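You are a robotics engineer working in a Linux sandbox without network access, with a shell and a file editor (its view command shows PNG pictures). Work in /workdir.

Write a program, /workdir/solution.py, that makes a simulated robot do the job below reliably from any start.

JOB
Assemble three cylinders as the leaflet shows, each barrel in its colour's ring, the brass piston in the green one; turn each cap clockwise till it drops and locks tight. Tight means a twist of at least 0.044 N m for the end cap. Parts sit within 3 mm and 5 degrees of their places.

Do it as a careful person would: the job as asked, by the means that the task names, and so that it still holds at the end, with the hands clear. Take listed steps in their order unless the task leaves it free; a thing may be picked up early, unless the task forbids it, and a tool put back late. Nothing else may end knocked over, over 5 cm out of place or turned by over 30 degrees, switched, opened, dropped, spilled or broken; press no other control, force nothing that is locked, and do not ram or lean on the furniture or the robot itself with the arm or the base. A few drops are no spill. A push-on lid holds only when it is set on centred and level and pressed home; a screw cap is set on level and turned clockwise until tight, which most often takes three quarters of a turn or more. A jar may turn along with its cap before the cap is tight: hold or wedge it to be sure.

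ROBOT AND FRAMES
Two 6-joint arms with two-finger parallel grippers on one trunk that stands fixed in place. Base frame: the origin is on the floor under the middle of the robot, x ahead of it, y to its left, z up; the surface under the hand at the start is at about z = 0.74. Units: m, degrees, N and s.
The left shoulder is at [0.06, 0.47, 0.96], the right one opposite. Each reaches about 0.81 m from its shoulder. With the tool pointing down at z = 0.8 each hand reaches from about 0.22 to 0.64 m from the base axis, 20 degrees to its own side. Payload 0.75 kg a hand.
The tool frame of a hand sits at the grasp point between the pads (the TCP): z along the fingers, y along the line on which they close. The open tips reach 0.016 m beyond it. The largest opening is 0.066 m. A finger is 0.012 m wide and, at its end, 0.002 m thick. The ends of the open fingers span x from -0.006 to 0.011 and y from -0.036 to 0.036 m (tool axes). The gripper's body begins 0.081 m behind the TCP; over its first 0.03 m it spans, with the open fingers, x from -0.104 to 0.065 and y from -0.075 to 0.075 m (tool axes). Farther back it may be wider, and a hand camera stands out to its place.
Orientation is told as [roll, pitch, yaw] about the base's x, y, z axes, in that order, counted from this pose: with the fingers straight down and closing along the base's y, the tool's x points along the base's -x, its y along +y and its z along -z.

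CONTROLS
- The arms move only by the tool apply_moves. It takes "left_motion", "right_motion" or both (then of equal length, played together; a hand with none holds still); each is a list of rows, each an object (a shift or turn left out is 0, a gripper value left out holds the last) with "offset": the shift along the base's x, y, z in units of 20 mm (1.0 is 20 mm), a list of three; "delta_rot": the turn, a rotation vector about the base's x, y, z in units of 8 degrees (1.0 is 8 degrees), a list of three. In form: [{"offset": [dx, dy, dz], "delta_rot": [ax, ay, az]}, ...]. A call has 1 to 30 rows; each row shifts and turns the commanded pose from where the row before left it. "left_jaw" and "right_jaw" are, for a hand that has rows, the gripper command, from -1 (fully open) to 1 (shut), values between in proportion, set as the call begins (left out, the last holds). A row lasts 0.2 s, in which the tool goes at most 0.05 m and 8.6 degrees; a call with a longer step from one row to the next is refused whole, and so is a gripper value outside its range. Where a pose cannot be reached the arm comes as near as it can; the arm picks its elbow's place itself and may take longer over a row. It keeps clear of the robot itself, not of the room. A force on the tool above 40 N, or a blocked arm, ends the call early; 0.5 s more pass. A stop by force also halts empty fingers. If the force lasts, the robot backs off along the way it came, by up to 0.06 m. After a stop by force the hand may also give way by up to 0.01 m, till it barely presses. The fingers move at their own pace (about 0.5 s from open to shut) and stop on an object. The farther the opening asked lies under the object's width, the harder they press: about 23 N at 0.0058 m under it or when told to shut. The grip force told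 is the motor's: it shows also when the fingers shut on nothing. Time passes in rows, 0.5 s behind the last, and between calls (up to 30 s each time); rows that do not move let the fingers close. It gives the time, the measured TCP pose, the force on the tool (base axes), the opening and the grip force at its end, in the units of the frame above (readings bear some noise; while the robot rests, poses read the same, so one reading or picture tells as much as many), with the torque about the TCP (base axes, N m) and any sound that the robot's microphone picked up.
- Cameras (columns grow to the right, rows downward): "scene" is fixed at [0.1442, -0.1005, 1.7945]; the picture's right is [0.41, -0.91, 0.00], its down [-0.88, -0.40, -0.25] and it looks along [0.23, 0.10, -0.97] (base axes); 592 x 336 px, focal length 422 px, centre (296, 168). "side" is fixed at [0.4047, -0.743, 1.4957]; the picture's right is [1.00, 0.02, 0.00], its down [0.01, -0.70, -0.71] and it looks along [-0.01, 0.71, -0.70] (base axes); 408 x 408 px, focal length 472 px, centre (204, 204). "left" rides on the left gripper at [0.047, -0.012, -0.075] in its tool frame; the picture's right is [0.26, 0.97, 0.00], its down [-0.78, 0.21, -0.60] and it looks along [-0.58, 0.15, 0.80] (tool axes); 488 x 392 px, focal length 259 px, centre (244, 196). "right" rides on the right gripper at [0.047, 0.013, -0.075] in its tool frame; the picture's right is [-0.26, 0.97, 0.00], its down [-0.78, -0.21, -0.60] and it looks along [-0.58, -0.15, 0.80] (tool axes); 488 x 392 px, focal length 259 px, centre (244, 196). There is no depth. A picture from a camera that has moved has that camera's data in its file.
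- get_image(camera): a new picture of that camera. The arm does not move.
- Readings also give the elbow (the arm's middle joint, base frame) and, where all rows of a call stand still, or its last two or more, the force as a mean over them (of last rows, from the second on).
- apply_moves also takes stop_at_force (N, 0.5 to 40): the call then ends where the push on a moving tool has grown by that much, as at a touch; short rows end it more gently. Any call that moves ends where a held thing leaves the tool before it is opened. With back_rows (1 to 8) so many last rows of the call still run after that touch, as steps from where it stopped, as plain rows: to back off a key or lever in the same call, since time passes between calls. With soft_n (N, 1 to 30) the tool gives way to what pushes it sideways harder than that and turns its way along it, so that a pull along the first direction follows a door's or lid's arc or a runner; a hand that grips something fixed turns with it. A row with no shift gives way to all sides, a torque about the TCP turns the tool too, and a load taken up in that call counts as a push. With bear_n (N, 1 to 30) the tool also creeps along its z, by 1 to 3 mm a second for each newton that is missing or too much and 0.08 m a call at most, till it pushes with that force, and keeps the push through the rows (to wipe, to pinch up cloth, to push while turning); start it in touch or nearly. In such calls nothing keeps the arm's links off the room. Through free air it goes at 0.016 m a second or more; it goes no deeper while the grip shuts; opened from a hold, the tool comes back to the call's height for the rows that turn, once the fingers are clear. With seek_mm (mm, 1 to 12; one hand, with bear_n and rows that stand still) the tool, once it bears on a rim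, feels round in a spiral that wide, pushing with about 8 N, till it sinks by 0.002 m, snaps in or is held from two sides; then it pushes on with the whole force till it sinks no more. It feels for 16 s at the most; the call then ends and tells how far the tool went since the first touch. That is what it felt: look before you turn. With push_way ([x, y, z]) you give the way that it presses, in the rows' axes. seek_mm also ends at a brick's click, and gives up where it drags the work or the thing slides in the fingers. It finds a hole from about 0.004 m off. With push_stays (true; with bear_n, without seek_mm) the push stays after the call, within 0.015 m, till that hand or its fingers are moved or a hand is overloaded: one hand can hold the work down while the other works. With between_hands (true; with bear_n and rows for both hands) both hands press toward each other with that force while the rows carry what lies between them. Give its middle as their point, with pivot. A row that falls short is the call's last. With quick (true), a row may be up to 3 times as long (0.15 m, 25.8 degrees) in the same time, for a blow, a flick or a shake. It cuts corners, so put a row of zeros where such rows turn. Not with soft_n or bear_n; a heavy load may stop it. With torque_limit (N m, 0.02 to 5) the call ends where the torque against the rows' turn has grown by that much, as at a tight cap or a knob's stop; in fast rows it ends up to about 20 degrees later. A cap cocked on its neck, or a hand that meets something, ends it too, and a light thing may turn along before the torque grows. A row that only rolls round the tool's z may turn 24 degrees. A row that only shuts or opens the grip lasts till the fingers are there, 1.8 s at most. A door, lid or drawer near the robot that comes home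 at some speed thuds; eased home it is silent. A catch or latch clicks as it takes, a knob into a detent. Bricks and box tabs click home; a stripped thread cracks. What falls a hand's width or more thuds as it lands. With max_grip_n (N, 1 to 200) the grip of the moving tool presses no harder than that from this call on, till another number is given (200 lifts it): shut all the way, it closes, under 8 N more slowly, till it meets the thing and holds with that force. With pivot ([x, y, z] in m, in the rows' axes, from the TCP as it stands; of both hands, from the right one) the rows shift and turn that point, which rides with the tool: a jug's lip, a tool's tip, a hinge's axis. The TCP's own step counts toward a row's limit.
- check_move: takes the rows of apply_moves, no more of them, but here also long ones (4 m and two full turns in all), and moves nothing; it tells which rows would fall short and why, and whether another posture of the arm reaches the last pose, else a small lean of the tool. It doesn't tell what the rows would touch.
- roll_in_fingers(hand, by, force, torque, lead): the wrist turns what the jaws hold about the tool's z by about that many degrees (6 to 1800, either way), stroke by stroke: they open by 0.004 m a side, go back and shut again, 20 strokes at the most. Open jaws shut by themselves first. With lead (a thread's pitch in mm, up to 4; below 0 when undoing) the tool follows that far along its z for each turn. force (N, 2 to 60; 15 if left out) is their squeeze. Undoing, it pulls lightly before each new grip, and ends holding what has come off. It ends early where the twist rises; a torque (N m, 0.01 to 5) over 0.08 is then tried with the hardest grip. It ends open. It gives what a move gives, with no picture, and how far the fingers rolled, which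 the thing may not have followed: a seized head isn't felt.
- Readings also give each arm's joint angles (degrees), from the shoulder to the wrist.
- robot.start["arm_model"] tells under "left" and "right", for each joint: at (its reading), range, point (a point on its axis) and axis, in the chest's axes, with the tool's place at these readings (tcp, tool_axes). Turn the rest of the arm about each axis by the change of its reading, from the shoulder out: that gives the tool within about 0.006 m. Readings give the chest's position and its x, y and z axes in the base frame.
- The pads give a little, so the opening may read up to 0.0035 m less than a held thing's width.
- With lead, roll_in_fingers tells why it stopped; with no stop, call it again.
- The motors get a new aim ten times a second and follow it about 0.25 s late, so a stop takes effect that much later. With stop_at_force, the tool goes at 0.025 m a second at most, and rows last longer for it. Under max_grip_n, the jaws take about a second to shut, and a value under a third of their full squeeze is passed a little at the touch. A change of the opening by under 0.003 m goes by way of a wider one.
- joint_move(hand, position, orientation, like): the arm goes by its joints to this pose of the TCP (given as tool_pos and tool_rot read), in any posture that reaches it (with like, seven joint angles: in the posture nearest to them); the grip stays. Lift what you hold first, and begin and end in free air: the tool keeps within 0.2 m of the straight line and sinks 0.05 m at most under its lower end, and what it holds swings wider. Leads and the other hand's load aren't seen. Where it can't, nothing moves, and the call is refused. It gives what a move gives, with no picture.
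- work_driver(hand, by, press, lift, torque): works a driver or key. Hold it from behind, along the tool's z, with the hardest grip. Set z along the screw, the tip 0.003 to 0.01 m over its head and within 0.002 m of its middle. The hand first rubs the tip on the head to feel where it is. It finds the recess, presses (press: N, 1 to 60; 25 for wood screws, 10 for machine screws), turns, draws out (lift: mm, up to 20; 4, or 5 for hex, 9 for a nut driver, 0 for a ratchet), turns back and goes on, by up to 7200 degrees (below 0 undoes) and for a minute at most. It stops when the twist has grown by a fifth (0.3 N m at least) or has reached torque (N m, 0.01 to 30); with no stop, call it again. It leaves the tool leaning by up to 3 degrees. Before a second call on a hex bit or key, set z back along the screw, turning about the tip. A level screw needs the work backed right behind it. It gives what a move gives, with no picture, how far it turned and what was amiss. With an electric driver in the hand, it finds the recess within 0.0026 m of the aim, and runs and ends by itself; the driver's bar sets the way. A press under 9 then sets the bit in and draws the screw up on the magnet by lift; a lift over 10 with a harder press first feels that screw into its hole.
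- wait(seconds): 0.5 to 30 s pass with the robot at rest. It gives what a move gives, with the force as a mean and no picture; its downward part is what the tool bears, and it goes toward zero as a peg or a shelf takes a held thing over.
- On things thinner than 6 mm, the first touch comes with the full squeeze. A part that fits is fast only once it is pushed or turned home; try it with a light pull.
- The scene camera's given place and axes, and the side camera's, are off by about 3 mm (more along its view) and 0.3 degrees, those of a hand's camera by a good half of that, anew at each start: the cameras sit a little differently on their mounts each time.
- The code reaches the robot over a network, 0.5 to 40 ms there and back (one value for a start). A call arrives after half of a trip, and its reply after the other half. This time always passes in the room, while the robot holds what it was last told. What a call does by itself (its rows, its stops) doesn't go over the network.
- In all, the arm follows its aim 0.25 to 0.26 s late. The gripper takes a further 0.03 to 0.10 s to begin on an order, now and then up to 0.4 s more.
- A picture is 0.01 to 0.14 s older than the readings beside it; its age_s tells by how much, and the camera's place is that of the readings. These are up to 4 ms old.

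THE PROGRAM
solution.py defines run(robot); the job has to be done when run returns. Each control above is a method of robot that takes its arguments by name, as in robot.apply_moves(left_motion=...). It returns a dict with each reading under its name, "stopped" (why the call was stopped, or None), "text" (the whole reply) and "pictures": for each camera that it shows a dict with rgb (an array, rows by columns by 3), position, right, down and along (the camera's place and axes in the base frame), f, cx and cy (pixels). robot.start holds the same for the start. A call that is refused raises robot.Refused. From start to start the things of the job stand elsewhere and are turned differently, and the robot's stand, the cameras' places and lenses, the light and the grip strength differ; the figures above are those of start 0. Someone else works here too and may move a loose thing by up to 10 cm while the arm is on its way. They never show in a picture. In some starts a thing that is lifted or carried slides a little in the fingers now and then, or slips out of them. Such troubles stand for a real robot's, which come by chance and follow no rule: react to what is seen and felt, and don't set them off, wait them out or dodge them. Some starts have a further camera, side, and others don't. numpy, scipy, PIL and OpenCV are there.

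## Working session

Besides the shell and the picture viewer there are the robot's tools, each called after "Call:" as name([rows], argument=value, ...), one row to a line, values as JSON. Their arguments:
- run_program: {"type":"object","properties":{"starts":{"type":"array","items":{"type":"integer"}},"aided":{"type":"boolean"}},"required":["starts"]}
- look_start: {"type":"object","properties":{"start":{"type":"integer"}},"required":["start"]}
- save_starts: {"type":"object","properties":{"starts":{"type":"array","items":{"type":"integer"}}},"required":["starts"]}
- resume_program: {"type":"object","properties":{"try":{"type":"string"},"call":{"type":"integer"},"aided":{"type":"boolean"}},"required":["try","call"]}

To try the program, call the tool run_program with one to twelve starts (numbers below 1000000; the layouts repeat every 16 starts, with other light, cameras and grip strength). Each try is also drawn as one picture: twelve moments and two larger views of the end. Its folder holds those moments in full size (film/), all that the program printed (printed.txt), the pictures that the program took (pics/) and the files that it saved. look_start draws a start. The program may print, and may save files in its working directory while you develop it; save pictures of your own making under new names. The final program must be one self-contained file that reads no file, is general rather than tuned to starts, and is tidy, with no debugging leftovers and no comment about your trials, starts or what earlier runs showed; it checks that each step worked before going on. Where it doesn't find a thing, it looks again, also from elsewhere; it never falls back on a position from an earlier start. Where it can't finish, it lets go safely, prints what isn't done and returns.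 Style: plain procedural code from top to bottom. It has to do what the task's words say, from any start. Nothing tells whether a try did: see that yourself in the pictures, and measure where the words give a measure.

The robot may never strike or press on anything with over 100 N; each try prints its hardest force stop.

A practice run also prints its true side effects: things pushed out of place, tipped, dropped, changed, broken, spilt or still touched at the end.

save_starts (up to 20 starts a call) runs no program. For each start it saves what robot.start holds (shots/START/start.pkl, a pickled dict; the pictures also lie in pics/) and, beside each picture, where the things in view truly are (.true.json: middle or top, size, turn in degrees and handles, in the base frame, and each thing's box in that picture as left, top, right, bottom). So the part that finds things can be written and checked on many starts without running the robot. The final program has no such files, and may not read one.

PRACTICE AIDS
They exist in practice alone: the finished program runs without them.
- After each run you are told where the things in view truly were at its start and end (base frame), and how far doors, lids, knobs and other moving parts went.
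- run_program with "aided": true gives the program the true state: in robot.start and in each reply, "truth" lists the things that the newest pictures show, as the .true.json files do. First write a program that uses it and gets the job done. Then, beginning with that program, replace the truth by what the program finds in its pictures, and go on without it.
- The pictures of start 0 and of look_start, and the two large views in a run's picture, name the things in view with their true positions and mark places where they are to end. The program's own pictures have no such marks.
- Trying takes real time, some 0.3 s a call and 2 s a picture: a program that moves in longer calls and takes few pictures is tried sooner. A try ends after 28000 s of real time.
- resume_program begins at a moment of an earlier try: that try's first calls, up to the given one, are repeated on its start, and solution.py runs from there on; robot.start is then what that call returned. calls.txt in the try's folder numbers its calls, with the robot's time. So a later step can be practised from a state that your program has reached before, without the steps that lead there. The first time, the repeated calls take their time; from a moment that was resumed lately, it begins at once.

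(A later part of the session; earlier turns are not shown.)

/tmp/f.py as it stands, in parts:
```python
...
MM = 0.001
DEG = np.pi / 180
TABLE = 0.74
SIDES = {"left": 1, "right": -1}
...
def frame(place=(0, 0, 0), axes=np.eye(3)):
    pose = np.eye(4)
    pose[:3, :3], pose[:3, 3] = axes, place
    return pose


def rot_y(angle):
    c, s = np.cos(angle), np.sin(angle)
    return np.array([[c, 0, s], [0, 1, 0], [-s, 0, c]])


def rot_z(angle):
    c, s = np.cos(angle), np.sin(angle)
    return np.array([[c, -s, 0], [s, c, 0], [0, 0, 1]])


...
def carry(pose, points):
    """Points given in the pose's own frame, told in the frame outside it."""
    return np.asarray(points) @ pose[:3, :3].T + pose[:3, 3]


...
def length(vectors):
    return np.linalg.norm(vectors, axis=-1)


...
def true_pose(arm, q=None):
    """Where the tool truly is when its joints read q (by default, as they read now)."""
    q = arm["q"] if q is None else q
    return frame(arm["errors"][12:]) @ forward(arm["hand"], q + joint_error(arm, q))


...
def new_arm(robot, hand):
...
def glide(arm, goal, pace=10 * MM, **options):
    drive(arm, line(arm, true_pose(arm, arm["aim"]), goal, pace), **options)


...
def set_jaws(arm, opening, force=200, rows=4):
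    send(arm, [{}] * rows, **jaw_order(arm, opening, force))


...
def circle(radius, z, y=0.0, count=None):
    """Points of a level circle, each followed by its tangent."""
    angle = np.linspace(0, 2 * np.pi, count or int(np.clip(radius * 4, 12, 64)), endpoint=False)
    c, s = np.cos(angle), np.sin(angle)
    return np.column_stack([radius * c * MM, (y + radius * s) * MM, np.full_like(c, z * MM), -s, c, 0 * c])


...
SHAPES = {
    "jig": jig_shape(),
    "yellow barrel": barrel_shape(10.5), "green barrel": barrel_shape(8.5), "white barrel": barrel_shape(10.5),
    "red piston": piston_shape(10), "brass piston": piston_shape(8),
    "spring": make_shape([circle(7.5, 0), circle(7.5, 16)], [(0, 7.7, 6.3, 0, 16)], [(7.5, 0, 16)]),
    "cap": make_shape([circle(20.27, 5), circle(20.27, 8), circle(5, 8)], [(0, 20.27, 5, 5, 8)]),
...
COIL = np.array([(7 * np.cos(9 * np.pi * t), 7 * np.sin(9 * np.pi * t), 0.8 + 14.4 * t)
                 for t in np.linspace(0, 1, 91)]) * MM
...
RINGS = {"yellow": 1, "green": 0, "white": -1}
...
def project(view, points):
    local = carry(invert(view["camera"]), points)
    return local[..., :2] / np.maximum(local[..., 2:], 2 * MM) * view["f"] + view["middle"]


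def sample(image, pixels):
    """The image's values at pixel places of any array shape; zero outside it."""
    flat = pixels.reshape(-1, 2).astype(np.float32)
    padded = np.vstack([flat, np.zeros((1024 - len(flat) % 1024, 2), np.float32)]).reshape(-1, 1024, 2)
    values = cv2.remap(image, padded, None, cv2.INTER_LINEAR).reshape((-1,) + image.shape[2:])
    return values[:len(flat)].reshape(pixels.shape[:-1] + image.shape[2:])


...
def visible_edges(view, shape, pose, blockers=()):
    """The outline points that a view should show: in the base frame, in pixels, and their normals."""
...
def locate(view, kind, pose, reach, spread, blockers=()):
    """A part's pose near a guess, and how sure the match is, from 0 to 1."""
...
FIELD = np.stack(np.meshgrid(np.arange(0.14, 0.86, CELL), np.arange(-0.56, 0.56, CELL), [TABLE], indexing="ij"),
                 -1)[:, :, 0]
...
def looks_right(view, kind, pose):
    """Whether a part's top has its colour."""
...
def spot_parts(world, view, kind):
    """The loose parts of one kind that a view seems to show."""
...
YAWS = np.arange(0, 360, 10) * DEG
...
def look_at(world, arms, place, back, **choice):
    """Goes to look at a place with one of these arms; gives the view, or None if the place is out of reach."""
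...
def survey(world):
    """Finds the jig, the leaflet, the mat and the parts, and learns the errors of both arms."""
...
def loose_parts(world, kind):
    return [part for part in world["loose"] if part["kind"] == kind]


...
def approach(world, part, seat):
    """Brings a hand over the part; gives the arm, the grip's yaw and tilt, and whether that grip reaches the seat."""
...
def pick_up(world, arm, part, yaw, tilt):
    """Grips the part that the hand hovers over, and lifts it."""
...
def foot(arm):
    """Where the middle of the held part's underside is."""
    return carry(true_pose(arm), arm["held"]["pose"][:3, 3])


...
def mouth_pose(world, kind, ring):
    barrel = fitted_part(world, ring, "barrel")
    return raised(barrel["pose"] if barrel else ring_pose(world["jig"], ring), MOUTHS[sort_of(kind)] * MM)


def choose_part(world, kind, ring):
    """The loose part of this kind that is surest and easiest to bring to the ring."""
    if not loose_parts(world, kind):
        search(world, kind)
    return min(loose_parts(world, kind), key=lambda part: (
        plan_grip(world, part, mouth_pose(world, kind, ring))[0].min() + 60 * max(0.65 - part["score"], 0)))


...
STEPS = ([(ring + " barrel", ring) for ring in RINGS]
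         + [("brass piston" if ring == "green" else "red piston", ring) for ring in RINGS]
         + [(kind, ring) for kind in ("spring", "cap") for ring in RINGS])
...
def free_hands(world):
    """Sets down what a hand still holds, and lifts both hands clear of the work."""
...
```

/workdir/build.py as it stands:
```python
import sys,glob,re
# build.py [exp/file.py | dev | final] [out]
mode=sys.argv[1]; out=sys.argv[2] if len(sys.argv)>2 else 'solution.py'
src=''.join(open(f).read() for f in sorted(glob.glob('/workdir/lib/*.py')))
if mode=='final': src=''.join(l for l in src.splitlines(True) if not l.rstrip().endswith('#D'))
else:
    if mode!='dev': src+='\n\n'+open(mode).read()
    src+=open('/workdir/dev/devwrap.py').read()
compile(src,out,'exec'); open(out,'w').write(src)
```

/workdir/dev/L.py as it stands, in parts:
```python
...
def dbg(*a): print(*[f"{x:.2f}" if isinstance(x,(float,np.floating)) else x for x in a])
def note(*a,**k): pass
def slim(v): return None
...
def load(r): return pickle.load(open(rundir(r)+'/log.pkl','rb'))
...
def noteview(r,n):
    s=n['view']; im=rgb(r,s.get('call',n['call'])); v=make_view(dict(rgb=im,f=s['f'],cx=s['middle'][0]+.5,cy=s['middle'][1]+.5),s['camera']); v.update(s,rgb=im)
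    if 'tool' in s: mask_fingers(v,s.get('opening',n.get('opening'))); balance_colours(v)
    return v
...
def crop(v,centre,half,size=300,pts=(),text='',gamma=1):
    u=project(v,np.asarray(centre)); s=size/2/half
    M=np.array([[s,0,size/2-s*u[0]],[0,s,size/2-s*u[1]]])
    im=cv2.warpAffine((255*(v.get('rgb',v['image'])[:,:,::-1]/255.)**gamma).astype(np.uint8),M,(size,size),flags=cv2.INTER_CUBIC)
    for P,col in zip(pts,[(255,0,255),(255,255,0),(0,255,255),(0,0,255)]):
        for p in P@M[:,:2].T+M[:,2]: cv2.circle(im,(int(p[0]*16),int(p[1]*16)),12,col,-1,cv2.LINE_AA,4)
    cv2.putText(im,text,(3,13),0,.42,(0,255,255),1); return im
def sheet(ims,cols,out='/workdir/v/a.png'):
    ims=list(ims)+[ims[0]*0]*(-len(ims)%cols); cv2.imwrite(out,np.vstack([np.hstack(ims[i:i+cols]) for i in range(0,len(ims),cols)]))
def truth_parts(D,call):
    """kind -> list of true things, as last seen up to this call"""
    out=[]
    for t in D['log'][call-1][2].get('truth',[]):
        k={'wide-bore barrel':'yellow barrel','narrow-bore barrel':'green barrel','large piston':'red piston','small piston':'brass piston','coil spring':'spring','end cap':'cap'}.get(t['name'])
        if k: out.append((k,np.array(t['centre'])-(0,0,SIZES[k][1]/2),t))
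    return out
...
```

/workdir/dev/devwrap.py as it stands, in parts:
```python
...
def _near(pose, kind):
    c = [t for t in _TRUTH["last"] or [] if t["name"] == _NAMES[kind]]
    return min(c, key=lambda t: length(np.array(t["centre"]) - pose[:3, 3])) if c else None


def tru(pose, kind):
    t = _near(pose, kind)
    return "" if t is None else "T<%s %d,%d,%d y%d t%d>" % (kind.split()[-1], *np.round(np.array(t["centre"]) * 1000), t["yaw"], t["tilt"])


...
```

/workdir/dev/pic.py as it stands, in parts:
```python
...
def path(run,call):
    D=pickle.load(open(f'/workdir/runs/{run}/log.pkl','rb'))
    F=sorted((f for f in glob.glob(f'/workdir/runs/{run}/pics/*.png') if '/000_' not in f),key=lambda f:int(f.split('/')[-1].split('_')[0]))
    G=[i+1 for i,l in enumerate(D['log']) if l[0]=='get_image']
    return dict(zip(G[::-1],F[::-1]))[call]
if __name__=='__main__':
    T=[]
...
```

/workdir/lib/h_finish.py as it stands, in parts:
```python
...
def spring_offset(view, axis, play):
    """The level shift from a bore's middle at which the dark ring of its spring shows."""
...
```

```bash
cd /workdir/dev && cat L.py; head -30 t75.py; head -30 t63.py; cat ed.py; nproc
```

```text
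import glob,pickle,sys,os
exec(''.join(open(f).read() for f in sorted(glob.glob('/workdir/lib/*.py'))))
np.set_printoptions(precision=2,suppress=True,linewidth=220)
U=np.repeat([MM,DEG],3)
def dbg(*a): print(*[f"{x:.2f}" if isinstance(x,(float,np.floating)) else x for x in a])
def note(*a,**k): pass
def slim(v): return None
def rundir(r): return r if os.path.isdir(r) else glob.glob(f'/workdir/runs/{r}')[0]
def load(r): return pickle.load(open(rundir(r)+'/log.pkl','rb'))
_PF={}
def picfile(r,call):
    if r not in _PF:
        F=sorted((f for f in glob.glob(rundir(r)+'/pics/*.png') if '/000_' not in f),key=lambda f:int(os.path.basename(f).split('_')[0]))
        _PF[r]=dict(zip([i+1 for i,l in enumerate(load(r)['log']) if l[0]=='get_image'][::-1],F[::-1]))
    return _PF[r][call]
def rgb(r,call): return cv2.imread(picfile(r,call))[:,:,::-1].copy()
def mask_fingers(view,opening):
    for side, corners in itertools.product((-1, 1), (FINGER_CORNERS, KNUCKLE_CORNERS)):
        pixels = project(view, carry(view['tool'], on_finger(corners, side, opening) * MM))
        hull = cv2.convexHull(np.round(pixels).astype(np.int32))
        cv2.fillConvexPoly(view["clear"], hull, 0); cv2.polylines(view["clear"], [hull], True, 0, 7)
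def noteview(r,n):
    s=n['view']; im=rgb(r,s.get('call',n['call'])); v=make_view(dict(rgb=im,f=s['f'],cx=s['middle'][0]+.5,cy=s['middle'][1]+.5),s['camera']); v.update(s,rgb=im)
    if 'tool' in s: mask_fingers(v,s.get('opening',n.get('opening'))); balance_colours(v)
    return v
def trace(D,h):
    out=[];P=None
    for i,(n,k,r) in enumerate(D['log']):
        if isinstance(r,str): continue
        if n=='joint_move' and k['hand']==h: P=frame(k['position'],Rotation.from_euler('xyz',k['orientation'],degrees=True).as_matrix()@rot_y(np.pi)); path=[inverse(h,P)]
        elif n=='apply_moves' and h+'_motion' in k and P is not None:
            path=[]
            for w in k[h+'_motion']:
                P=nudged(P,np.r_[np.round(np.array(w.get('offset',[0,0,0]))*.02,4),np.round(np.array(w.get('delta_rot',[0,0,0]))*8,2)*DEG]); path.append(inverse(h,P))
        else: continue
        a={'hand':h}; take_readings(a,r); out.append(dict(i=i+1,path=np.array(path),c=path[-1],q=a['q'],r=r,k=k,tau=jacobian(a['q']).T@np.r_[r[h+'_force'],r[h+'_torque']]))
    return out
def crop(v,centre,half,size=300,pts=(),text='',gamma=1):
    u=project(v,np.asarray(centre)); s=size/2/half
    M=np.array([[s,0,size/2-s*u[0]],[0,s,size/2-s*u[1]]])
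    im=cv2.warpAffine((255*(v.get('rgb',v['image'])[:,:,::-1]/255.)**gamma).astype(np.uint8),M,(size,size),flags=cv2.INTER_CUBIC)
    for P,col in zip(pts,[(255,0,255),(255,255,0),(0,255,255),(0,0,255)]):
        for p in P@M[:,:2].T+M[:,2]: cv2.circle(im,(int(p[0]*16),int(p[1]*16)),12,col,-1,cv2.LINE_AA,4)
    cv2.putText(im,text,(3,13),0,.42,(0,255,255),1); return im
def sheet(ims,cols,out='/workdir/v/a.png'):
    ims=list(ims)+[ims[0]*0]*(-len(ims)%cols); cv2.imwrite(out,np.vstack([np.hstack(ims[i:i+cols]) for i in range(0,len(ims),cols)]))
def truth_parts(D,call):
    """kind -> list of true things, as last seen up to this call"""
    out=[]
    for t in D['log'][call-1][2].get('truth',[]):
        k={'wide-bore barrel':'yellow barrel','narrow-bore barrel':'green barrel','large piston':'red piston','small piston':'brass piston','coil spring':'spring','end cap':'cap'}.get(t['name'])
        if k: out.append((k,np.array(t['centre'])-(0,0,SIZES[k][1]/2),t))
    return out
def all_truth(D,name):
    return [t for l in D['log'] if not isinstance(l[2],str) for t in l[2].get('truth',[]) if t['name']==name]
def tru(*a): return ''
from L import *
X=pickle.load(open('bore.pkl','rb'))
print('view angles',np.percentile([np.degrees(np.arctan2(length((v['camera']-ax)[:2,3]),(v['camera']-ax)[2,3]-.02)) for v,ax,_,_ in X],[10,50,90,100]))
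sh=level_shifts(3.01*MM,.2*MM); sh=sh[length(sh)<3.01*MM]
F={'m':lambda I:3*I[...,:2].max(-1)-2*I[...,2],'logm':lambda I:np.log(np.maximum(3*I[...,:2].max(-1)-2*I[...,2],0)+30),'r':lambda I:I[...,0],'logr':lambda I:np.log(I[...,0]+8),
 'l2':lambda I:2*np.log(I[...,0]+8)-np.log(I[...,2]+8),'l3':lambda I:3*np.log(I[...,0]+8)-2*np.log(I[...,2]+8)}
res=[]
for (fn,f),zs,r in itertools.product(F.items(),[(22,),(19,22),(16,19,22),(10,13,16,19,22)],(6.6,6.9)):
    P=np.vstack([circle(r,z,count=48)[:,:3] for z in zs]); E=[]
    for v,ax,k,t in X:
        s=sample(f(v['image']).astype(np.float32),project(v,carry(ax,P)+sh[:,None])).mean(1); E.append((sh[s.argmin(),:2]-t)/MM)
    E=np.array(E); w=np.array(['white' in x[2] for x in X])
    res.append((np.sqrt((E**2).mean()),'%s %s %s y %.2f w %.2f max %.1f'%(fn,zs,r,np.sqrt((E[~w]**2).mean()),np.sqrt((E[w]**2).mean()),length(E).max())))
for a,b in sorted(res)[:6]: print('%.2f'%a,b)
from L import *
def scores(view):
    pixels = project(view, FIELD + (0, 0, PLATE + 7 * MM))
    kernel = zone_kernel((1, 20 * MM, 28 * MM), (-1, 0, 15 * MM), (-1, 32 * MM, 36 * MM))
    green, yellow = (cv2.filter2D(np.sqrt(sample(colour_map(view, colour), pixels)), -1, kernel).ravel() for colour in ("green", "yellow"))
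    places = FIELD.reshape(-1, 3) + (0, 0, PLATE); middle = places[green.argmax()]
    yellow *= abs(length(places - middle) - RING_PITCH) < 8 * MM
    return green.max(),yellow.max(),frame(middle, rot_z(bearing(places[yellow.argmax()] - middle) - np.pi / 2))
out=[]
for d in sorted(sum([glob.glob('/workdir/runs/%s*'%a) for a in sys.argv[1:]],[])):
    r=d.split('/')[-1]; D=load(r); m=[n for n in D['notes'] if n['tag']=='mat'][0]
    for i,l in enumerate(D['log'][:m['call']]):
        if l[0]=='get_image' and l[1]['camera']=='scene':
            p=dict(l[2]['pictures']['scene'],rgb=rgb(r,i+1)); g,y,j=scores(make_view(p,camera_pose(p))); s=step_between(m['jig'],j)/U
            out.append((r,0,g,y,length(s[:3]),length(s[3:])))
    for n in D['notes']:
        if n['tag']=='survey':
            v=noteview(r,n); c=n['view']['call']; h=D['log'][c-1][1]['camera']
            v['camera']=forward(h,v['q'])@invert(v['tool'])@v['camera']
            g,y,j=scores(v); s=step_between(m['jig'],j)/U
            out.append((r,c,g,y,length(s[:3]),length(s[3:])))
pickle.dump(out,open('t63.pkl','wb'))
A=np.array([o[1:] for o in out]); ok=(A[:,3]<60)&(A[:,4]<20); acc=(A[:,1]>=.25)&(A[:,2]>=.15)
for nm,k in (('scene',A[:,0]==0),('hand',A[:,0]>0)):
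    print(nm,k.sum(),'accepted',(k&acc).sum(),'right',(k&acc&ok).sum(),'green',np.percentile(A[k&acc&ok,1],[0,5,50]),'yellow',np.percentile(A[k&acc&ok,2],[0,2,5,10,25,50]),'max dev',A[k&acc&ok,3:].max(0))
for o,a,k in zip(out,acc,ok):
    if a and not k: print(o[0],o[1],np.array(o[2:]))
print('near', np.sort(A[~ok&(A[:,1]>=.25)&~acc,2])[-8:])
def sub(f,a,b,n=1):
    f=f if '/' in f else __import__('glob').glob(f'/workdir/lib/{f}*.py')[0]
    s=open(f).read(); assert s.count(a)>=1,('missing',a[:70]); assert n!=1 or s.count(a)==1,('many',a[:70]); open(f,'w').write(s.replace(a,b))
def func(f,name,new):
    import re
    f=__import__('glob').glob(f'/workdir/lib/{f}*.py')[0]; s=open(f).read()
    m=re.search(r'^def %s\(.*?(?=\n\n\n|\Z)'%name,s,re.S|re.M); assert m,name
    e=m.end(); t=new.strip('\n')
    s=s[:m.start()]+t+(s[e:] or '\n') if t else s[:m.start()-3]+(s[e:] or '\n')
    open(f,'w').write(s)
2
```

```bash
cd /workdir/dev && cat > t76.py <<'EOF'
from L import *
import re
X=[]
for d in sorted(glob.glob('/workdir/runs/0[345]*')):
    r=d.split('/')[-1]
    if r<'035' or not os.path.exists(d+'/log.pkl'): continue
    D=load(r)
    if not D['start'].get('truth'): continue
    L={int(m.group(1)):m.group(2) for m in re.finditer(r'\[(\d+)\]   inner (\w+)',open(d+'/dbg.txt').read())}
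    for n in D['notes']:
        if n['tag']!='inner': continue
        k,ax=n['fits'][0]; c=n['view']['call']
        try: v=noteview(r,n)
        except Exception as e: continue
        T=[(kk,t) for kk,p,t in truth_parts(D,c) if length(p[:2]-ax[:2,3])<.02]
        sp=[t for kk,t in T if kk=='spring']
        u=project(v,carry(ax,(0,0,.02))).round().astype(int)-60
        if u.min()<0: continue
        w=np.s_[u[1]:u[1]+120,u[0]:u[0]+120]
        X.append(dict(run=r,call=c,ring=k.split()[0],ax=ax,kind=L.get(n['call']),spring=[(t['centre'][2],t['tilt']) for t in sp],
           v=dict(image=v['image'][w].copy(),clear=v['clear'][w].copy(),camera=v['camera'],f=v['f'],middle=v['middle']-u)))
pickle.dump(X,open('inner.pkl','wb'))
import collections; print(collections.Counter((x['ring'],x['kind'],len(x['spring'])) for x in X))
EOF
python3 t76.py
```

```text
Counter({('white', 'spring', 1): 110, ('yellow', 'spring', 1): 108, ('yellow', 'red', 0): 54, ('white', 'red', 0): 53, ('green', 'brass', 0): 49, ('green', 'spring', 1): 47, ('yellow', '0', 1): 26, ('green', '0', 1): 25, ('white', 'True', 0): 22, ('green', 'True', 0): 21, ('white', '0', 1): 21, ('yellow', 'True', 0): 20, ('green', 'spring', 2): 15, ('green', None, 1): 1, ('white', None, 1): 1})
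```

```bash
cd /workdir/dev && cat > t77.py <<'EOF'
from L import *
X=pickle.load(open('inner.pkl','rb'))
def around(x,image,r,z=23): return sample(image,project(x['v'],carry(x['ax'],circle(r,z,count=60)[:,:3])))
def feats(x):
    im=x['v']['image']; bore=8.5 if x['ring']=='green' else 10.5
    bare=np.median(around(x,im,bore+1),0); C=np.array([around(x,im,r) for r in np.arange(4.5,bore,.5)])
    F={}
    for k in (2,3,5,8):
      for p in (15,30,50):
        F['m%d_%d'%(k,p)]=np.percentile(((k+1)*C[...,:2].max(2)-k*C[...,2]).min(0),p)/(bare.max()+1)
    for k in (1,2,4):
      for p in (15,30,50):
        F['c%d_%d'%(k,p)]=np.percentile((C.max(2)+k*np.ptp(C,axis=2)).min(0),p)/(bare.max()+1)
        F['g%d_%d'%(k,p)]=np.percentile((C[...,1]+k*abs(C[...,1]-C[...,0])+k*(C[...,:2].max(2)-C[...,2])).min(0),p)/(bare.max()+1)
    for p in (15,30,50):
        l=np.log(C+4); F['s_%d'%p]=np.percentile((l[...,:2].max(2)-l[...,2]).min(0),p)
    return F
if __name__=='__main__':
  ims=[]
  for ring in RINGS:
    N=[x for x in X if x['ring']==ring and not x['spring']]; P=[x for x in X if x['ring']==ring and len(x['spring'])==1 and x['spring'][0][0]<.7705]
    FN=[feats(x) for x in N]; FP=[feats(x) for x in P]; R=[]
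    for k in FN[0]:
        a=np.array([f[k] for f in FN]); b=np.array([f[k] for f in FP]); R.append(((a.mean()-b.mean())/(a.std()+b.std()),k,a.min(),np.median(a),b.max(),np.median(b)))
    print(ring,len(N),len(P))
    for r in sorted(R)[::-1][:5]+[r for r in R if r[1]=='m2_15']: print('  %.2f %s neg min %.2f med %.2f pos max %.2f med %.2f'%r)
    for S,FS,sg in ((N,FN,1),(P,FP,-1)):
        for i in np.argsort([sg*f['m2_15'] for f in FS])[:4]: ims.append(crop(S[i]['v'],carry(S[i]['ax'],(0,0,.02)),30,170,text='%s %.2f'%(S[i]['run'].replace('start',''),FS[i]['m2_15']),gamma=.6))
  sheet(ims,8)
EOF
python3 t77.py
```

```text
yellow 74 128
  7.49 m8_15 neg min 1.65 med 1.92 pos max 0.41 med -0.01
  7.23 m5_15 neg min 1.16 med 1.37 pos max 0.38 med 0.05
  7.16 c4_15 neg min 1.00 med 1.20 pos max 0.46 med 0.25
  6.75 m3_15 neg min 0.83 med 1.00 pos max 0.34 med 0.09
  6.61 g4_15 neg min 1.35 med 1.61 pos max 0.47 med 0.09
  6.31 m2_15 neg min 0.67 med 0.80 pos max 0.30 med 0.11
green 70 65
  3.04 m8_30 neg min 0.45 med 0.60 pos max 0.22 med -0.03
  2.96 m5_30 neg min 0.40 med 0.52 pos max 0.26 med 0.05
  2.91 m3_15 neg min 0.29 med 0.41 pos max 0.18 med 0.04
  2.87 m5_15 neg min 0.27 med 0.44 pos max 0.17 med -0.01
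  2.87 m8_50 neg min 0.71 med 0.88 pos max 0.45 med 0.24
  2.78 m2_15 neg min 0.27 med 0.38 pos max 0.20 med 0.07
white 75 126
  5.78 g1_15 neg min 0.42 med 0.50 pos max 0.24 med 0.11
  5.77 c1_15 neg min 0.43 med 0.52 pos max 0.26 med 0.15
  5.35 c2_15 neg min 0.51 med 0.58 pos max 0.32 med 0.18
  5.13 m2_15 neg min 0.43 med 0.54 pos max 0.27 med 0.09
  4.88 g2_15 neg min 0.45 med 0.59 pos max 0.31 med 0.10
  5.13 m2_15 neg min 0.43 med 0.54 pos max 0.27 med 0.09
```

View /workdir/v/a.png

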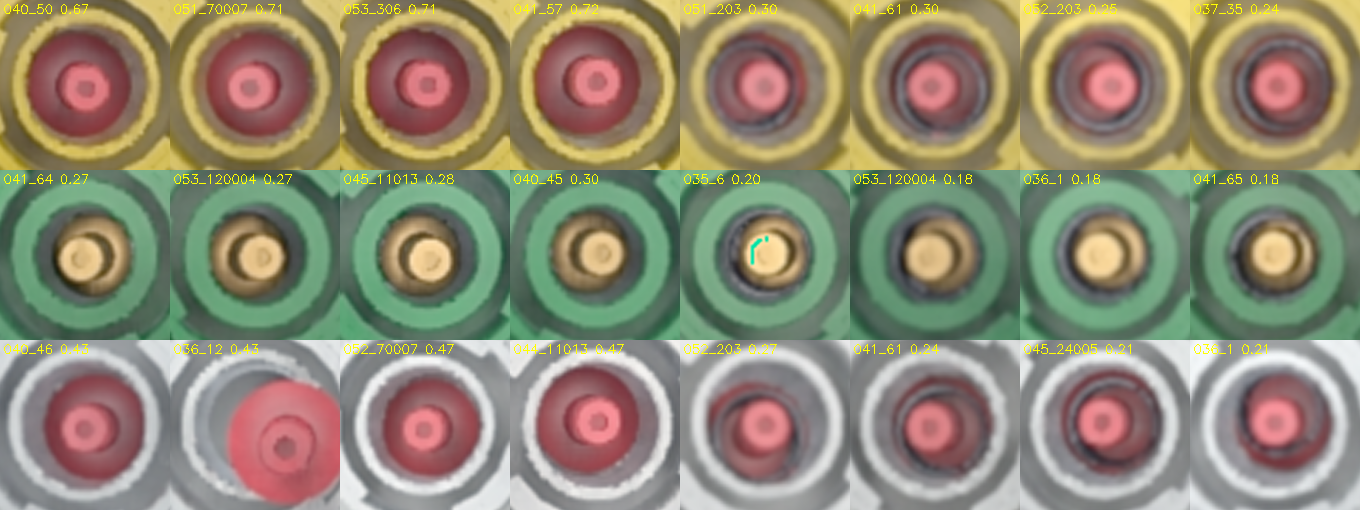

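```bash
cd /workdir/dev && cat > t78.py <<'EOF'
from t77 import *
def f2(x):
    F=feats(x); im=x['v']['image']; bore=8.5 if x['ring']=='green' else 10.5
    bare=np.median(around(x,im,bore+1),0)
    o=spring_offset(x['v'],x['ax'],(bore-7.4)*MM); y=dict(x,ax=frame(o)@x['ax'])
    for nm,rs in (('n',(6.4,6.9,7.4)),('o',(6.9,))):
      C=np.array([around(y,im,r,22) for r in rs])
      for k in (2,4,8):
        m=((k+1)*C[...,:2].max(2)-k*C[...,2]).min(0)/(bare.max()+1)
        F['%s%d_mean'%(nm,k)]=m.mean(); F['%s%d_30'%(nm,k)]=np.percentile(m,30);F['%s%d_50'%(nm,k)]=np.percentile(m,50)
    return F
for x in X: x['F']=f2(x)
res={}
for ring in RINGS:
    N={x['run']:x for x in X if x['ring']==ring and not x['spring']}; P=[x for x in X if x['ring']==ring and len(x['spring'])==1 and x['spring'][0][0]<.7705 and x['run'] in N]
    for k in P[0]['F']:
        a=np.array([x['F'][k] for x in N.values()]); b=np.array([x['F'][k]/N[x['run']]['F'][k] for x in P]); c=np.array([x['F'][k] for x in P])
        res.setdefault(k,[]).append((b.max(),np.percentile(a,2)/np.median(a),c.max(),np.sort(a)[0]))
for k,v in sorted(res.items(),key=lambda kv:max(a[0]-a[1] for a in kv[1]))[:8]+[('m2_15',res['m2_15'])]: print(k,np.array(v).ravel())
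EOF
python3 t78.py
```

```text
m8_15 [0.2  0.86 0.41 1.65 0.2  0.59 0.15 0.25 0.32 0.73 0.25 0.33]
m5_15 [0.25 0.87 0.38 1.16 0.32 0.71 0.17 0.27 0.44 0.81 0.27 0.39]
m8_30 [0.29 0.87 0.67 1.73 0.39 0.77 0.22 0.45 0.44 0.77 0.41 0.43]
g4_30 [0.35 0.88 0.68 1.41 0.52 0.8  0.31 0.46 0.52 0.82 0.48 0.56]
m5_30 [0.31 0.88 0.51 1.24 0.51 0.8  0.26 0.4  0.52 0.8  0.38 0.46]
m3_30 [0.39 0.9  0.41 0.9  0.56 0.82 0.27 0.37 0.54 0.85 0.36 0.47]
m3_15 [0.32 0.89 0.34 0.83 0.49 0.74 0.18 0.29 0.52 0.87 0.28 0.42]
g4_15 [0.26 0.85 0.47 1.35 0.45 0.69 0.19 0.35 0.44 0.81 0.34 0.45]
m2_15 [0.37 0.89 0.3  0.67 0.66 0.73 0.2  0.27 0.53 0.87 0.27 0.43]
```

```bash
cd /workdir && dev/e <<'EOF'
sub('h','(3 * colours[..., :2].max(2) - 2 * colours[..., 2])','(6 * colours[..., :2].max(2) - 5 * colours[..., 2])')
sub('h','part["shade"] < 0.65 *','part["shade"] < 0.58 *')
sub('h','A spring shows as a ring that is darker than the bore was with the piston alone.','A spring shows as a ring that is darker and bluer than the bore was with the piston alone.')
EOF
cp -r lib lib_053; python3 build.py final solution_053.py
cat > exp/drops.py <<'EOF'
def run(robot):
    world = {"robot": robot, "arms": [new_arm(robot, hand) for hand in SIDES], "jig": None, "leaflet": None,
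             "mat": np.zeros(FIELD.shape[:2]), "stand": [], "loose": [], "fitted": [], "misses": [], "vain searches": 0, "relays": 0}
    survey(world)
    world["lost at"] = world["jig"][:3, 3]
    rng = np.random.default_rng(int(world["jig"][0, 3] * 1e9))
    for kind, ring in STEPS[3:] + STEPS[:3]:
        try:
            if not loose_parts(world, kind): continue
            part = choose_part(world, kind, ring); seat = mouth_pose(world, kind, ring)
            arm, yaw, tilt, direct = approach(world, part, seat)
            pick_up(world, arm, part, yaw, tilt)
            here = true_pose(arm); way = (seat[:3, 3] - part["pose"][:3, 3]) * (1, 1, 0)
            glide(arm, frame(way / length(way) * rng.uniform(0, 0.03) + (0, 0, rng.uniform(0.0, 0.035))) @ here)
            set_jaws(arm, arm["opening"] + 3.2 * MM, rows=2)
            at = foot(arm); arm["held"] = None
            view = look_at(world, world["arms"], (*at[:2], TABLE), 0.2)
            t = _near(frame(at), kind)
            dbg("RESULT", kind, (at / MM).round(), tru(frame(at), kind))
            note("far", view=slim(view), kind=kind, true=t, world={k: world[k] for k in ("jig", "leaflet", "stand")})
            if t["tilt"] > 30:
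                view = look_at(world, world["arms"], (*t["centre"][:2], TABLE), 0.06)
                note("near", view=slim(view), kind=kind, true=_near(frame(t["centre"]), kind), world={k: world[k] for k in ("jig", "leaflet", "stand")})
                dbg("RESULT   then", tru(frame(t["centre"]), kind))
        except Exception as e:
            dbg("TROUBLE", e); free_hands(world)
EOF
python3 build.py exp/drops.py
```

```text
(no output)
```

Call:
run_program(starts=[320,321,322,323], aided=true)

```text
start 320: the program ran to its end; ended at 381 s after 230 calls; force stops 0; side effects: none; picture: runs/054_start320/film.png
truly, at the start (base frame, m): wide-bore barrel middle [0.414, 0.263, 0.752], turned 66.0 degrees; large piston middle [0.331, -0.089, 0.751], turned -131.0 degrees; coil spring middle [0.522, -0.215, 0.748], turned 28.0 degrees; narrow-bore barrel middle [0.373, 0.155, 0.752], turned 6.0 degrees; small piston middle [0.389, -0.115, 0.751], turned -68.0 degrees; coil spring middle [0.65, -0.359, 0.748], turned 99.0 degrees; wide-bore barrel middle [0.388, 0.06, 0.752], turned 67.0 degrees; large piston middle [0.544, -0.128, 0.751], turned 85.0 degrees; coil spring middle [0.563, -0.186, 0.748], turned -47.0 degrees; end cap middle [0.398, -0.223, 0.764], turned -102.0 degrees; end cap middle [0.386, -0.28, 0.764], turned -67.0 degrees; end cap middle [0.374, -0.337, 0.764], turned -32.0 degrees; cap stand middle [0.386, -0.28, 0.752], turned -102.0 degrees; red tape gun middle [0.459, 0.419, 0.769], turned 10.0 degrees
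truly, at the end (base frame, m): wide-bore barrel middle [0.401, 0.249, 0.752], turned 66.0 degrees; large piston middle [0.315, -0.113, 0.747], turned 43.0 degrees; narrow-bore barrel middle [0.374, 0.15, 0.752], turned 10.0 degrees; small piston middle [0.376, -0.138, 0.746], turned -34.0 degrees; wide-bore barrel middle [0.371, 0.043, 0.752], turned 66.0 degrees; large piston middle [0.528, -0.137, 0.751], turned 85.0 degrees; end cap middle [0.398, -0.103, 0.744], turned 100.0 degrees; end cap middle [0.402, -0.262, 0.759], turned -61.0 degrees; end cap middle [0.38, -0.3, 0.761], turned 2.0 degrees; red tape gun middle [0.459, 0.419, 0.769], turned 10.0 degrees; brown carton right bottom flap middle [0.363, 0.65, 0.744], turned to -0.0 degrees (shut 90.0, open 0.0); brown carton right wall middle [0.445, 0.65, 0.744], turned to 2.0 degrees (shut 90.0, open 0.0); brown carton back bottom flap middle [0.359, 0.685, 0.751], turned to 0.0 degrees (shut 90.0, open 0.0); cap stand middle [0.386, -0.28, 0.752], turned -102.0 degrees; brown carton back wall middle [0.445, 0.685, 0.751], turned to 178.0 degrees (shut 90.0, open 0.0); leaflet middle [0.735, -0.088, 0.873], turned -92.0 degrees
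truly, parts that move: brown carton right bottom flap turns from 90 (shut) to 0 (open) degrees: -0 at the start, -0 to -0 on the way, -0 at the end; brown carton right wall turns from 90 (shut) to 0 (open) degrees: 2 at the start, 2 to 2 on the way, 2 at the end; brown carton back bottom flap turns from 90 (shut) to 0 (open) degrees: 0 at the start, 0 to 0 on the way, 0 at the end; brown carton back wall turns from 90 (shut) to 0 (open) degrees: 178 at the start, 178 to 178 on the way, 178 at the end; brown carton right top flap turns from 90 (shut) to 0 (open) degrees: -0 at the start, -0 to -0 on the way, -0 at the end
calls 230 real 182 cpu 35

start 321: the program ran to its end; ended at 396 s after 242 calls; force stops 0; side effects: none; picture: runs/054_start321/film.png
truly, at the start (base frame, m): wide-bore barrel middle [0.451, -0.089, 0.752], turned -165.0 degrees; large piston middle [0.382, -0.148, 0.751], turned 88.0 degrees; coil spring middle [0.585, 0.034, 0.748], turned -6.0 degrees; narrow-bore barrel middle [0.381, 0.039, 0.752], turned -120.0 degrees; small piston middle [0.734, -0.235, 0.751], turned 76.0 degrees; coil spring middle [0.5, -0.217, 0.75], turned -150.0 degrees; wide-bore barrel middle [0.42, 0.206, 0.752], turned 21.0 degrees; large piston middle [0.439, 0.032, 0.751], turned 10.0 degrees; coil spring middle [0.363, -0.276, 0.748], turned -123.0 degrees; end cap middle [0.433, -0.232, 0.764], turned -91.0 degrees; end cap middle [0.432, -0.29, 0.764], turned -56.0 degrees; end cap middle [0.431, -0.348, 0.764], turned -21.0 degrees; cap stand middle [0.432, -0.29, 0.752], turned -91.0 degrees; small parts tray middle [0.57, -0.325, 0.744], turned -90.0 degrees
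truly, at the end (base frame, m): wide-bore barrel middle [0.438, -0.1, 0.752], turned -168.0 degrees; large piston middle [0.392, -0.175, 0.747], turned 166.0 degrees; narrow-bore barrel middle [0.388, 0.011, 0.752], turned -121.0 degrees; small piston middle [0.734, -0.235, 0.751], turned 76.0 degrees; coil spring middle [0.492, -0.214, 0.748], turned -150.0 degrees; wide-bore barrel middle [0.404, 0.212, 0.752], turned 22.0 degrees; large piston middle [0.467, 0.004, 0.751], turned 11.0 degrees; coil spring middle [0.363, -0.276, 0.748], turned -123.0 degrees; end cap middle [0.439, -0.216, 0.759], turned -83.0 degrees; end cap middle [0.469, -0.262, 0.747], turned -50.0 degrees; end cap middle [0.394, -0.315, 0.747], turned 98.0 degrees; red tape gun middle [0.509, 0.419, 0.769], turned 10.0 degrees; cap stand middle [0.431, -0.291, 0.752], turned -90.0 degrees; black lead middle [0.428, -0.575, 0.743]; black plug middle [0.555, -0.551, 0.746], turned -90.0 degrees; small parts tray middle [0.57, -0.325, 0.744], turned -90.0 degrees
truly, parts that move: brown carton right bottom flap turns from 90 (shut) to 0 (open) degrees: -0 at the start, -0 to -0 on the way, -0 at the end; brown carton back bottom flap turns from 90 (shut) to 0 (open) degrees: 0 at the start, 0 to 0 on the way, 0 at the end; brown carton right wall turns from 90 (shut) to 0 (open) degrees: 2 at the start, 2 to 2 on the way, 2 at the end
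calls 242 real 185 cpu 34

start 322: the program ran to its end; ended at 436 s after 264 calls; force stops 0; side effects: none; picture: runs/054_start322/film.png
truly, at the start (base frame, m): wide-bore barrel middle [0.375, 0.156, 0.752], turned 2.0 degrees; large piston middle [0.595, -0.12, 0.751], turned -62.0 degrees; narrow-bore barrel middle [0.383, -0.021, 0.752], turned 120.0 degrees; small piston middle [0.563, -0.042, 0.751], turned 163.0 degrees; coil spring middle [0.645, -0.236, 0.748], turned 140.0 degrees; wide-bore barrel middle [0.536, 0.131, 0.752], turned 111.0 degrees; large piston middle [0.591, 0.092, 0.751], turned -151.0 degrees; coil spring middle [0.325, -0.093, 0.748], turned 35.0 degrees; end cap middle [0.43, -0.177, 0.764], turned -96.0 degrees; end cap middle [0.424, -0.235, 0.764], turned -61.0 degrees; end cap middle [0.419, -0.293, 0.764], turned -26.0 degrees; cap stand middle [0.424, -0.235, 0.752], turned -96.0 degrees; small parts tray middle [0.52, -0.225, 0.744], turned -90.0 degrees; black plug middle [0.505, -0.451, 0.746], turned -90.0 degrees; black lead middle [0.378, -0.475, 0.743]; black plug middle [0.505, -0.499, 0.746], turned -90.0 degrees
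truly, at the end (base frame, m): wide-bore barrel middle [0.393, 0.145, 0.752], turned 1.0 degrees; large piston middle [0.578, -0.031, 0.751], turned -64.0 degrees; coil spring middle [0.54, 0.016, 0.748], turned -15.0 degrees; narrow-bore barrel middle [0.388, -0.012, 0.752], turned 122.0 degrees; small piston middle [0.522, -0.048, 0.746], turned 128.0 degrees; coil spring middle [0.636, -0.227, 0.748], turned 140.0 degrees; wide-bore barrel middle [0.552, 0.122, 0.752], turned 112.0 degrees; large piston middle [0.582, 0.093, 0.751], turned -151.0 degrees; coil spring middle [0.338, -0.066, 0.748], turned 37.0 degrees; end cap middle [0.429, -0.179, 0.764], turned -96.0 degrees; end cap middle [0.373, -0.178, 0.744], turned 82.0 degrees; end cap middle [0.418, -0.294, 0.764], turned -25.0 degrees; leaflet middle [0.766, 0.087, 0.873], turned -82.0 degrees; black lead middle [0.378, -0.475, 0.743]; black plug middle [0.505, -0.451, 0.746], turned -90.0 degrees; black plug middle [0.505, -0.499, 0.746], turned -90.0 degrees
calls 264 real 199 cpu 37

start 323: the program ran to its end; ended at 387 s after 238 calls; force stops 0; side effects: none; picture: runs/054_start323/film.png
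truly, at the start (base frame, m): wide-bore barrel middle [0.271, 0.23, 0.752], turned -122.0 degrees; large piston middle [0.285, -0.163, 0.751], turned 89.0 degrees; narrow-bore barrel middle [0.358, 0.161, 0.752], turned -130.0 degrees; small piston middle [0.653, -0.324, 0.751], turned -165.0 degrees; coil spring middle [0.469, -0.134, 0.748], turned 21.0 degrees; wide-bore barrel middle [0.512, -0.033, 0.752], turned 161.0 degrees; large piston middle [0.234, -0.198, 0.751], turned 130.0 degrees; coil spring middle [0.504, -0.228, 0.748], turned 5.0 degrees; end cap middle [0.315, -0.223, 0.764], turned -76.0 degrees; end cap middle [0.329, -0.279, 0.764], turned -41.0 degrees; end cap middle [0.342, -0.335, 0.764], turned -6.0 degrees; cap stand middle [0.329, -0.279, 0.752], turned -76.0 degrees; small parts tray middle [0.47, -0.325, 0.744], turned -90.0 degrees; red tape gun middle [0.409, 0.419, 0.769], turned 10.0 degrees; leaflet middle [0.706, -0.033, 0.873], turned -92.0 degrees
truly, at the end (base frame, m): wide-bore barrel middle [0.285, 0.21, 0.752], turned -123.0 degrees; large piston middle [0.284, -0.197, 0.747], turned -71.0 degrees; coil spring middle [0.31, -0.034, 0.748], turned -104.0 degrees; narrow-bore barrel middle [0.354, 0.104, 0.752], turned -133.0 degrees; small piston middle [0.634, -0.32, 0.751], turned -166.0 degrees; coil spring middle [0.498, -0.146, 0.748], turned -179.0 degrees; wide-bore barrel middle [0.502, -0.041, 0.752], turned 160.0 degrees; large piston middle [0.223, -0.223, 0.747], turned 121.0 degrees; end cap middle [0.312, -0.221, 0.766], turned -77.0 degrees; end cap middle [0.357, -0.263, 0.748], turned -30.0 degrees; end cap middle [0.353, -0.306, 0.75], turned -31.0 degrees; leaflet middle [0.706, -0.033, 0.873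], turned -92.0 degrees; red tape gun middle [0.409, 0.419, 0.769], turned 10.0 degrees; small parts tray middle [0.47, -0.325, 0.744], turned -90.0 degrees; cap stand middle [0.328, -0.28, 0.752], turned -76.0 degrees; brown carton right wall middle [0.395, 0.65, 0.744], turned to 2.0 degrees (shut 90.0, open 0.0)
truly, parts that move: brown carton right wall turns from 90 (shut) to 0 (open) degrees: 2 at the start, 2 to 2 on the way, 2 at the end; brown carton right bottom flap turns from 90 (shut) to 0 (open) degrees: -0 at the start, -0 to -0 on the way, -0 at the end; brown carton back wall turns from 90 (shut) to 0 (open) degrees: 178 at the start, 178 to 178 on the way, 178 at the end
calls 238 real 183 cpu 36
```

```bash
cd /workdir && grep -h -E "RESULT|TROUBLE" runs/054_*/dbg.txt | grep -v then | sed -E 's/^\[[0-9]+\] RESULT //; s/T<[a-z]+//; s/ y-?[0-9]+//; s/\. +/,/g; s/\[ */[/' | sort | paste - - - 
```

```text
[124] TROUBLE the spring is not where it was	[218] TROUBLE the green barrel is not where it was	[91] TROUBLE the red piston is not where it was
brass piston [408,-112,793.]  376,-138,746 t103>	brass piston [531,-30,782.]  522,-48,746 t103>	brass piston [647,-325,772.]  634,-320,751 t0>
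cap [315,-226,796.]  312,-221,766 t12>	cap [344,-269,798.]  357,-263,748 t14>	cap [349,-314,796.]  353,-306,750 t0>
cap [366,-174,773.]  373,-178,744 t0>	cap [380,-332,809.]  375,-304,765 t121>	cap [407,-208,817.]  386,-280,764 t0>
cap [407,-264,799.]  402,-262,759 t39>	cap [410,-223,807.]  430,-177,764 t0>	cap [422,-177,790.]  429,-179,764 t0>
cap [431,-352,795.]  433,-290,764 t0>	cap [438,-297,800.]  469,-262,747 t170>	cap [445,-218,787.]  440,-216,760 t51>
green barrel [381,144,792.]  374,150,752 t0>	green barrel [382,-12,787.]  388,-12,752 t0>	green barrel [391,24,778.]  388,11,752 t0>
red piston [255,-202,772.]  284,-197,747 t108>	red piston [287,-169,793.]  268,-185,747 t109>	red piston [352,-82,774.]  315,-113,747 t109>
red piston [411,-161,796.]  392,-175,747 t109>	red piston [468,15,798.]  467,4,751 t0>	red piston [533,-140,763.]  528,-137,751 t0>
red piston [582,98,795.]  582,93,751 t0>	spring [311,-41,766.]  310,-34,748 t0>	spring [330,-63,761.]  338,-66,748 t0>
spring [450,-154,763.]  498,-146,748 t180>	spring [497,-221,792.]  492,-214,748 t0>	spring [502,-231,777.]  499,-226,748 t0>
spring [522,-214,777.]  489,-232,748 t90>	spring [559,-172,791.]  525,-200,748 t90>	spring [562,-16,773.]  540,16,748 t180>
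spring [572,22,771.]  572,34,748 t0>	spring [630,-225,790.]  636,-227,748 t0>	white barrel [392,49,782.]  371,43,752 t0>
white barrel [418,191,787.]  404,212,752 t0>	white barrel [506,-49,805.]  502,-41,752 t0>	white barrel [524,128,782.]  552,122,752 t0>
yellow barrel [286,208,785.]  285,210,752 t0>	yellow barrel [384,151,792.]  393,145,752 t0>	yellow barrel [423,248,776.]  401,249,752 t0>
yellow barrel [454,-95,793.]  438,-100,752 t0>		
```

```bash
cd /workdir/dev && cat > t79.py <<'EOF'
from L import *
import L,time
L.dbg=lambda *a:None
FALLEN = {"red piston": 109 * DEG, "brass piston": 103 * DEG, "spring": 90 * DEG}
def resting(kind, place, yaw, cant):
    axes = rot_z(yaw) @ rot_y(cant)
    return frame(place - 8 * MM * axes[:, 2] * (1, 1, 0) - (0, 0, (SHAPES[kind]["edges"][:, :3] @ axes[2]).min()), axes)
def locate_fallen(view, kind, place, reach):
    yaws = YAWS[:18:3] if kind == "spring" else YAWS[::2]
    return max((locate(view, kind, resting(kind, place, yaw, FALLEN[kind]), reach, (4, 4, 0.05, 0.5, 0.5, 15)) for yaw in yaws), key=lambda fit: fit[1])
ims=[]
for d in sorted(sum([glob.glob('/workdir/runs/%s*'%a) for a in sys.argv[1:]],[])):
    r=d.split('/')[-1]; D=load(r)
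    for n in D['notes']:
        if n['tag'] not in ('far','near') or n['kind'] not in FALLEN: continue
        v=noteview(r,n); k=n['kind']; t=n['true']; P=np.r_[t['centre'][:2],TABLE]
        w=dict(n['world'],fitted=[],loose=[])
        S=[p for p in spot_parts(w,v,k) if length(p['pose'][:2,3]-P[:2])<.02]
        up,s=locate(v,k,frame(P),10*MM,(4,4,.05,.5,.5,.1)); t0=time.time(); ly,s2=locate_fallen(v,k,P,10*MM)
        print(r[-3:],n['tag'],k,int(t['tilt']),'spot',[(round(p['score'],2),round(float(p['resp']),2)) for p in S],'up %.2f %d lying %.2f %d  %.1fs'%(s,looks_right(v,k,up),s2,looks_right(v,k,ly),time.time()-t0))
        if 30<t['tilt']<150: ims.append(crop(v,carry(ly,(0,0,.008)),40 if n['tag']=='near' else 25,170,[project(v,carry(ly,COIL[::3])) if k=='spring' else visible_edges(v,SHAPES[k],ly)[1][::3]],'%.2f %.2f'%(s,s2)))
sheet(ims,8)
EOF
python3 t79.py 054 | sed 's/np.float64//g'
```

```text
320 far red piston 109 spot [((0.58), 0.93)] up 0.58 1 lying 0.73 1  0.4s
320 near red piston 109 spot [((0.35), 0.84)] up 0.25 1 lying 0.65 1  0.5s
320 far brass piston 103 spot [((0.58), 0.64)] up 0.57 1 lying 0.81 1  0.4s
320 near brass piston 103 spot [] up 0.21 0 lying 0.46 1  0.4s
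320 far red piston 0 spot [((0.81), 1.0)] up 0.81 1 lying 0.43 1  0.3s
320 far spring 90 spot [(0.77, 0.41)] up 0.40 1 lying 0.48 1  0.3s
320 near spring 90 spot [(0.38, 0.55)] up 0.38 1 lying 0.58 1  0.4s
320 far spring 90 spot [(0.41, 0.37)] up 0.41 1 lying 0.58 1  0.3s
320 near spring 90 spot [(0.4, 0.44)] up 0.39 1 lying 0.56 1  0.4s
321 far red piston 0 spot [((0.85), 1.0)] up 0.85 1 lying 0.41 1  0.4s
321 far red piston 109 spot [((0.52), 0.89)] up 0.52 1 lying 0.56 1  0.4s
321 near red piston 109 spot [((0.35), 0.85)] up 0.26 1 lying 0.49 1  0.5s
321 far spring 0 spot [(0.81, 0.34)] up 0.81 1 lying 0.58 1  0.3s
321 far spring 0 spot [] up 0.36 0 lying 0.31 0  0.3s
322 far red piston 0 spot [((0.95), 1.0)] up 0.95 1 lying 0.44 1  0.3s
322 far brass piston 103 spot [] up 0.41 1 lying 0.49 0  0.3s
322 near brass piston 103 spot [((0.3), 0.7)] up 0.27 1 lying 0.46 1  0.4s
322 far spring 0 spot [(0.78, 0.32)] up 0.78 1 lying 0.58 1  0.3s
322 far spring 0 spot [(0.74, 0.37)] up 0.74 1 lying 0.64 1  0.3s
322 far spring 180 spot [(0.9, 0.45)] up 0.89 1 lying 0.67 1  0.3s
322 near spring 180 spot [(0.87, 0.47)] up 0.86 1 lying 0.53 1  0.4s
323 far red piston 109 spot [((0.54), 0.87)] up 0.57 1 lying 0.63 1  0.3s
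323 near red piston 109 spot [((0.35), 0.82)] up 0.24 1 lying 0.58 1  0.4s
323 far brass piston 0 spot [((0.78), 0.94)] up 0.80 1 lying 0.40 1  0.3s
323 far red piston 108 spot [((0.27), 0.74)] up 0.30 1 lying 0.57 1  0.3s
323 near red piston 108 spot [((0.29), 0.74)] up 0.21 1 lying 0.60 1  0.4s
323 far spring 0 spot [(0.76, 0.28)] up 0.76 1 lying 0.60 1  0.3s
323 far spring 0 spot [(0.83, 0.3)] up 0.83 1 lying 0.58 1  0.3s
323 far spring 180 spot [(0.86, 0.34)] up 0.86 1 lying 0.59 1  0.3s
323 near spring 180 spot [(0.83, 0.36)] up 0.83 1 lying 0.52 1  0.4s
```

View /workdir/v/a.png

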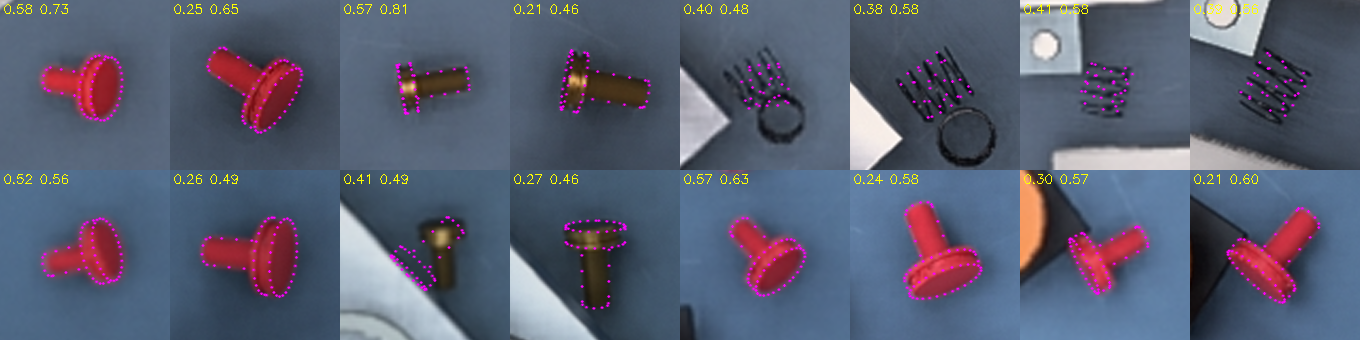

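```bash
cd /workdir/dev && cat > t80.py <<'EOF'
import sys; sys.argv=sys.argv[:1]+['999']
exec(open('t79.py').read().split('ims=[]')[0])
ims=[];V=[]
for r in ['054_start320','054_start322','054_start323']:
    D=load(r)
    for n in D['notes']:
        if n['tag']=='near' and n['kind']=='spring':
            v=noteview(r,n); P=np.r_[n['true']['centre'][:2],TABLE]; V.append((v,P,n['true']['tilt']))
            if n['true']['tilt']<150:
                ly,s=locate_fallen(v,'spring',P,10*MM)
                ims+= [crop(v,carry(ly,(0,0,.008)),24,300,gamma=.7),crop(v,carry(ly,(0,0,.008)),24,300,[project(v,carry(ly,COIL))],gamma=.7)]
sheet(ims,4)
for turns,z0,hand in itertools.product((4,4.5,5),(0.5,0.8),(1,-1)):
    L.COIL=np.array([(7*np.cos(2*turns*np.pi*t),hand*7*np.sin(2*turns*np.pi*t),z0+(16-2*z0)*t) for t in np.linspace(0,1,91)])*MM
    print(turns,z0,hand,' | '.join('%.2f %.2f'%(locate(v,'spring',frame(P),10*MM,(4,4,.05,.5,.5,.1))[1],locate_fallen(v,'spring',P,10*MM)[1]) for v,P,_ in V))
EOF
python3 t80.py
```

```text
4 0.5 1 0.38 0.65 | 0.39 0.63 | 0.87 0.49 | 0.83 0.50
4 0.5 -1 0.38 0.59 | 0.40 0.53 | 0.88 0.48 | 0.83 0.46
4 0.8 1 0.38 0.60 | 0.39 0.58 | 0.87 0.49 | 0.83 0.50
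4 0.8 -1 0.38 0.57 | 0.39 0.52 | 0.88 0.49 | 0.83 0.46
4.5 0.5 1 0.38 0.60 | 0.39 0.55 | 0.86 0.53 | 0.83 0.52
4.5 0.5 -1 0.38 0.57 | 0.40 0.53 | 0.86 0.55 | 0.83 0.47
4.5 0.8 1 0.38 0.58 | 0.39 0.56 | 0.86 0.53 | 0.83 0.52
4.5 0.8 -1 0.38 0.55 | 0.40 0.53 | 0.86 0.54 | 0.83 0.47
5 0.5 1 0.38 0.60 | 0.39 0.60 | 0.87 0.52 | 0.83 0.54
5 0.5 -1 0.38 0.56 | 0.39 0.54 | 0.87 0.53 | 0.83 0.46
5 0.8 1 0.38 0.59 | 0.39 0.57 | 0.87 0.51 | 0.83 0.55
5 0.8 -1 0.38 0.56 | 0.39 0.54 | 0.87 0.53 | 0.83 0.47
```

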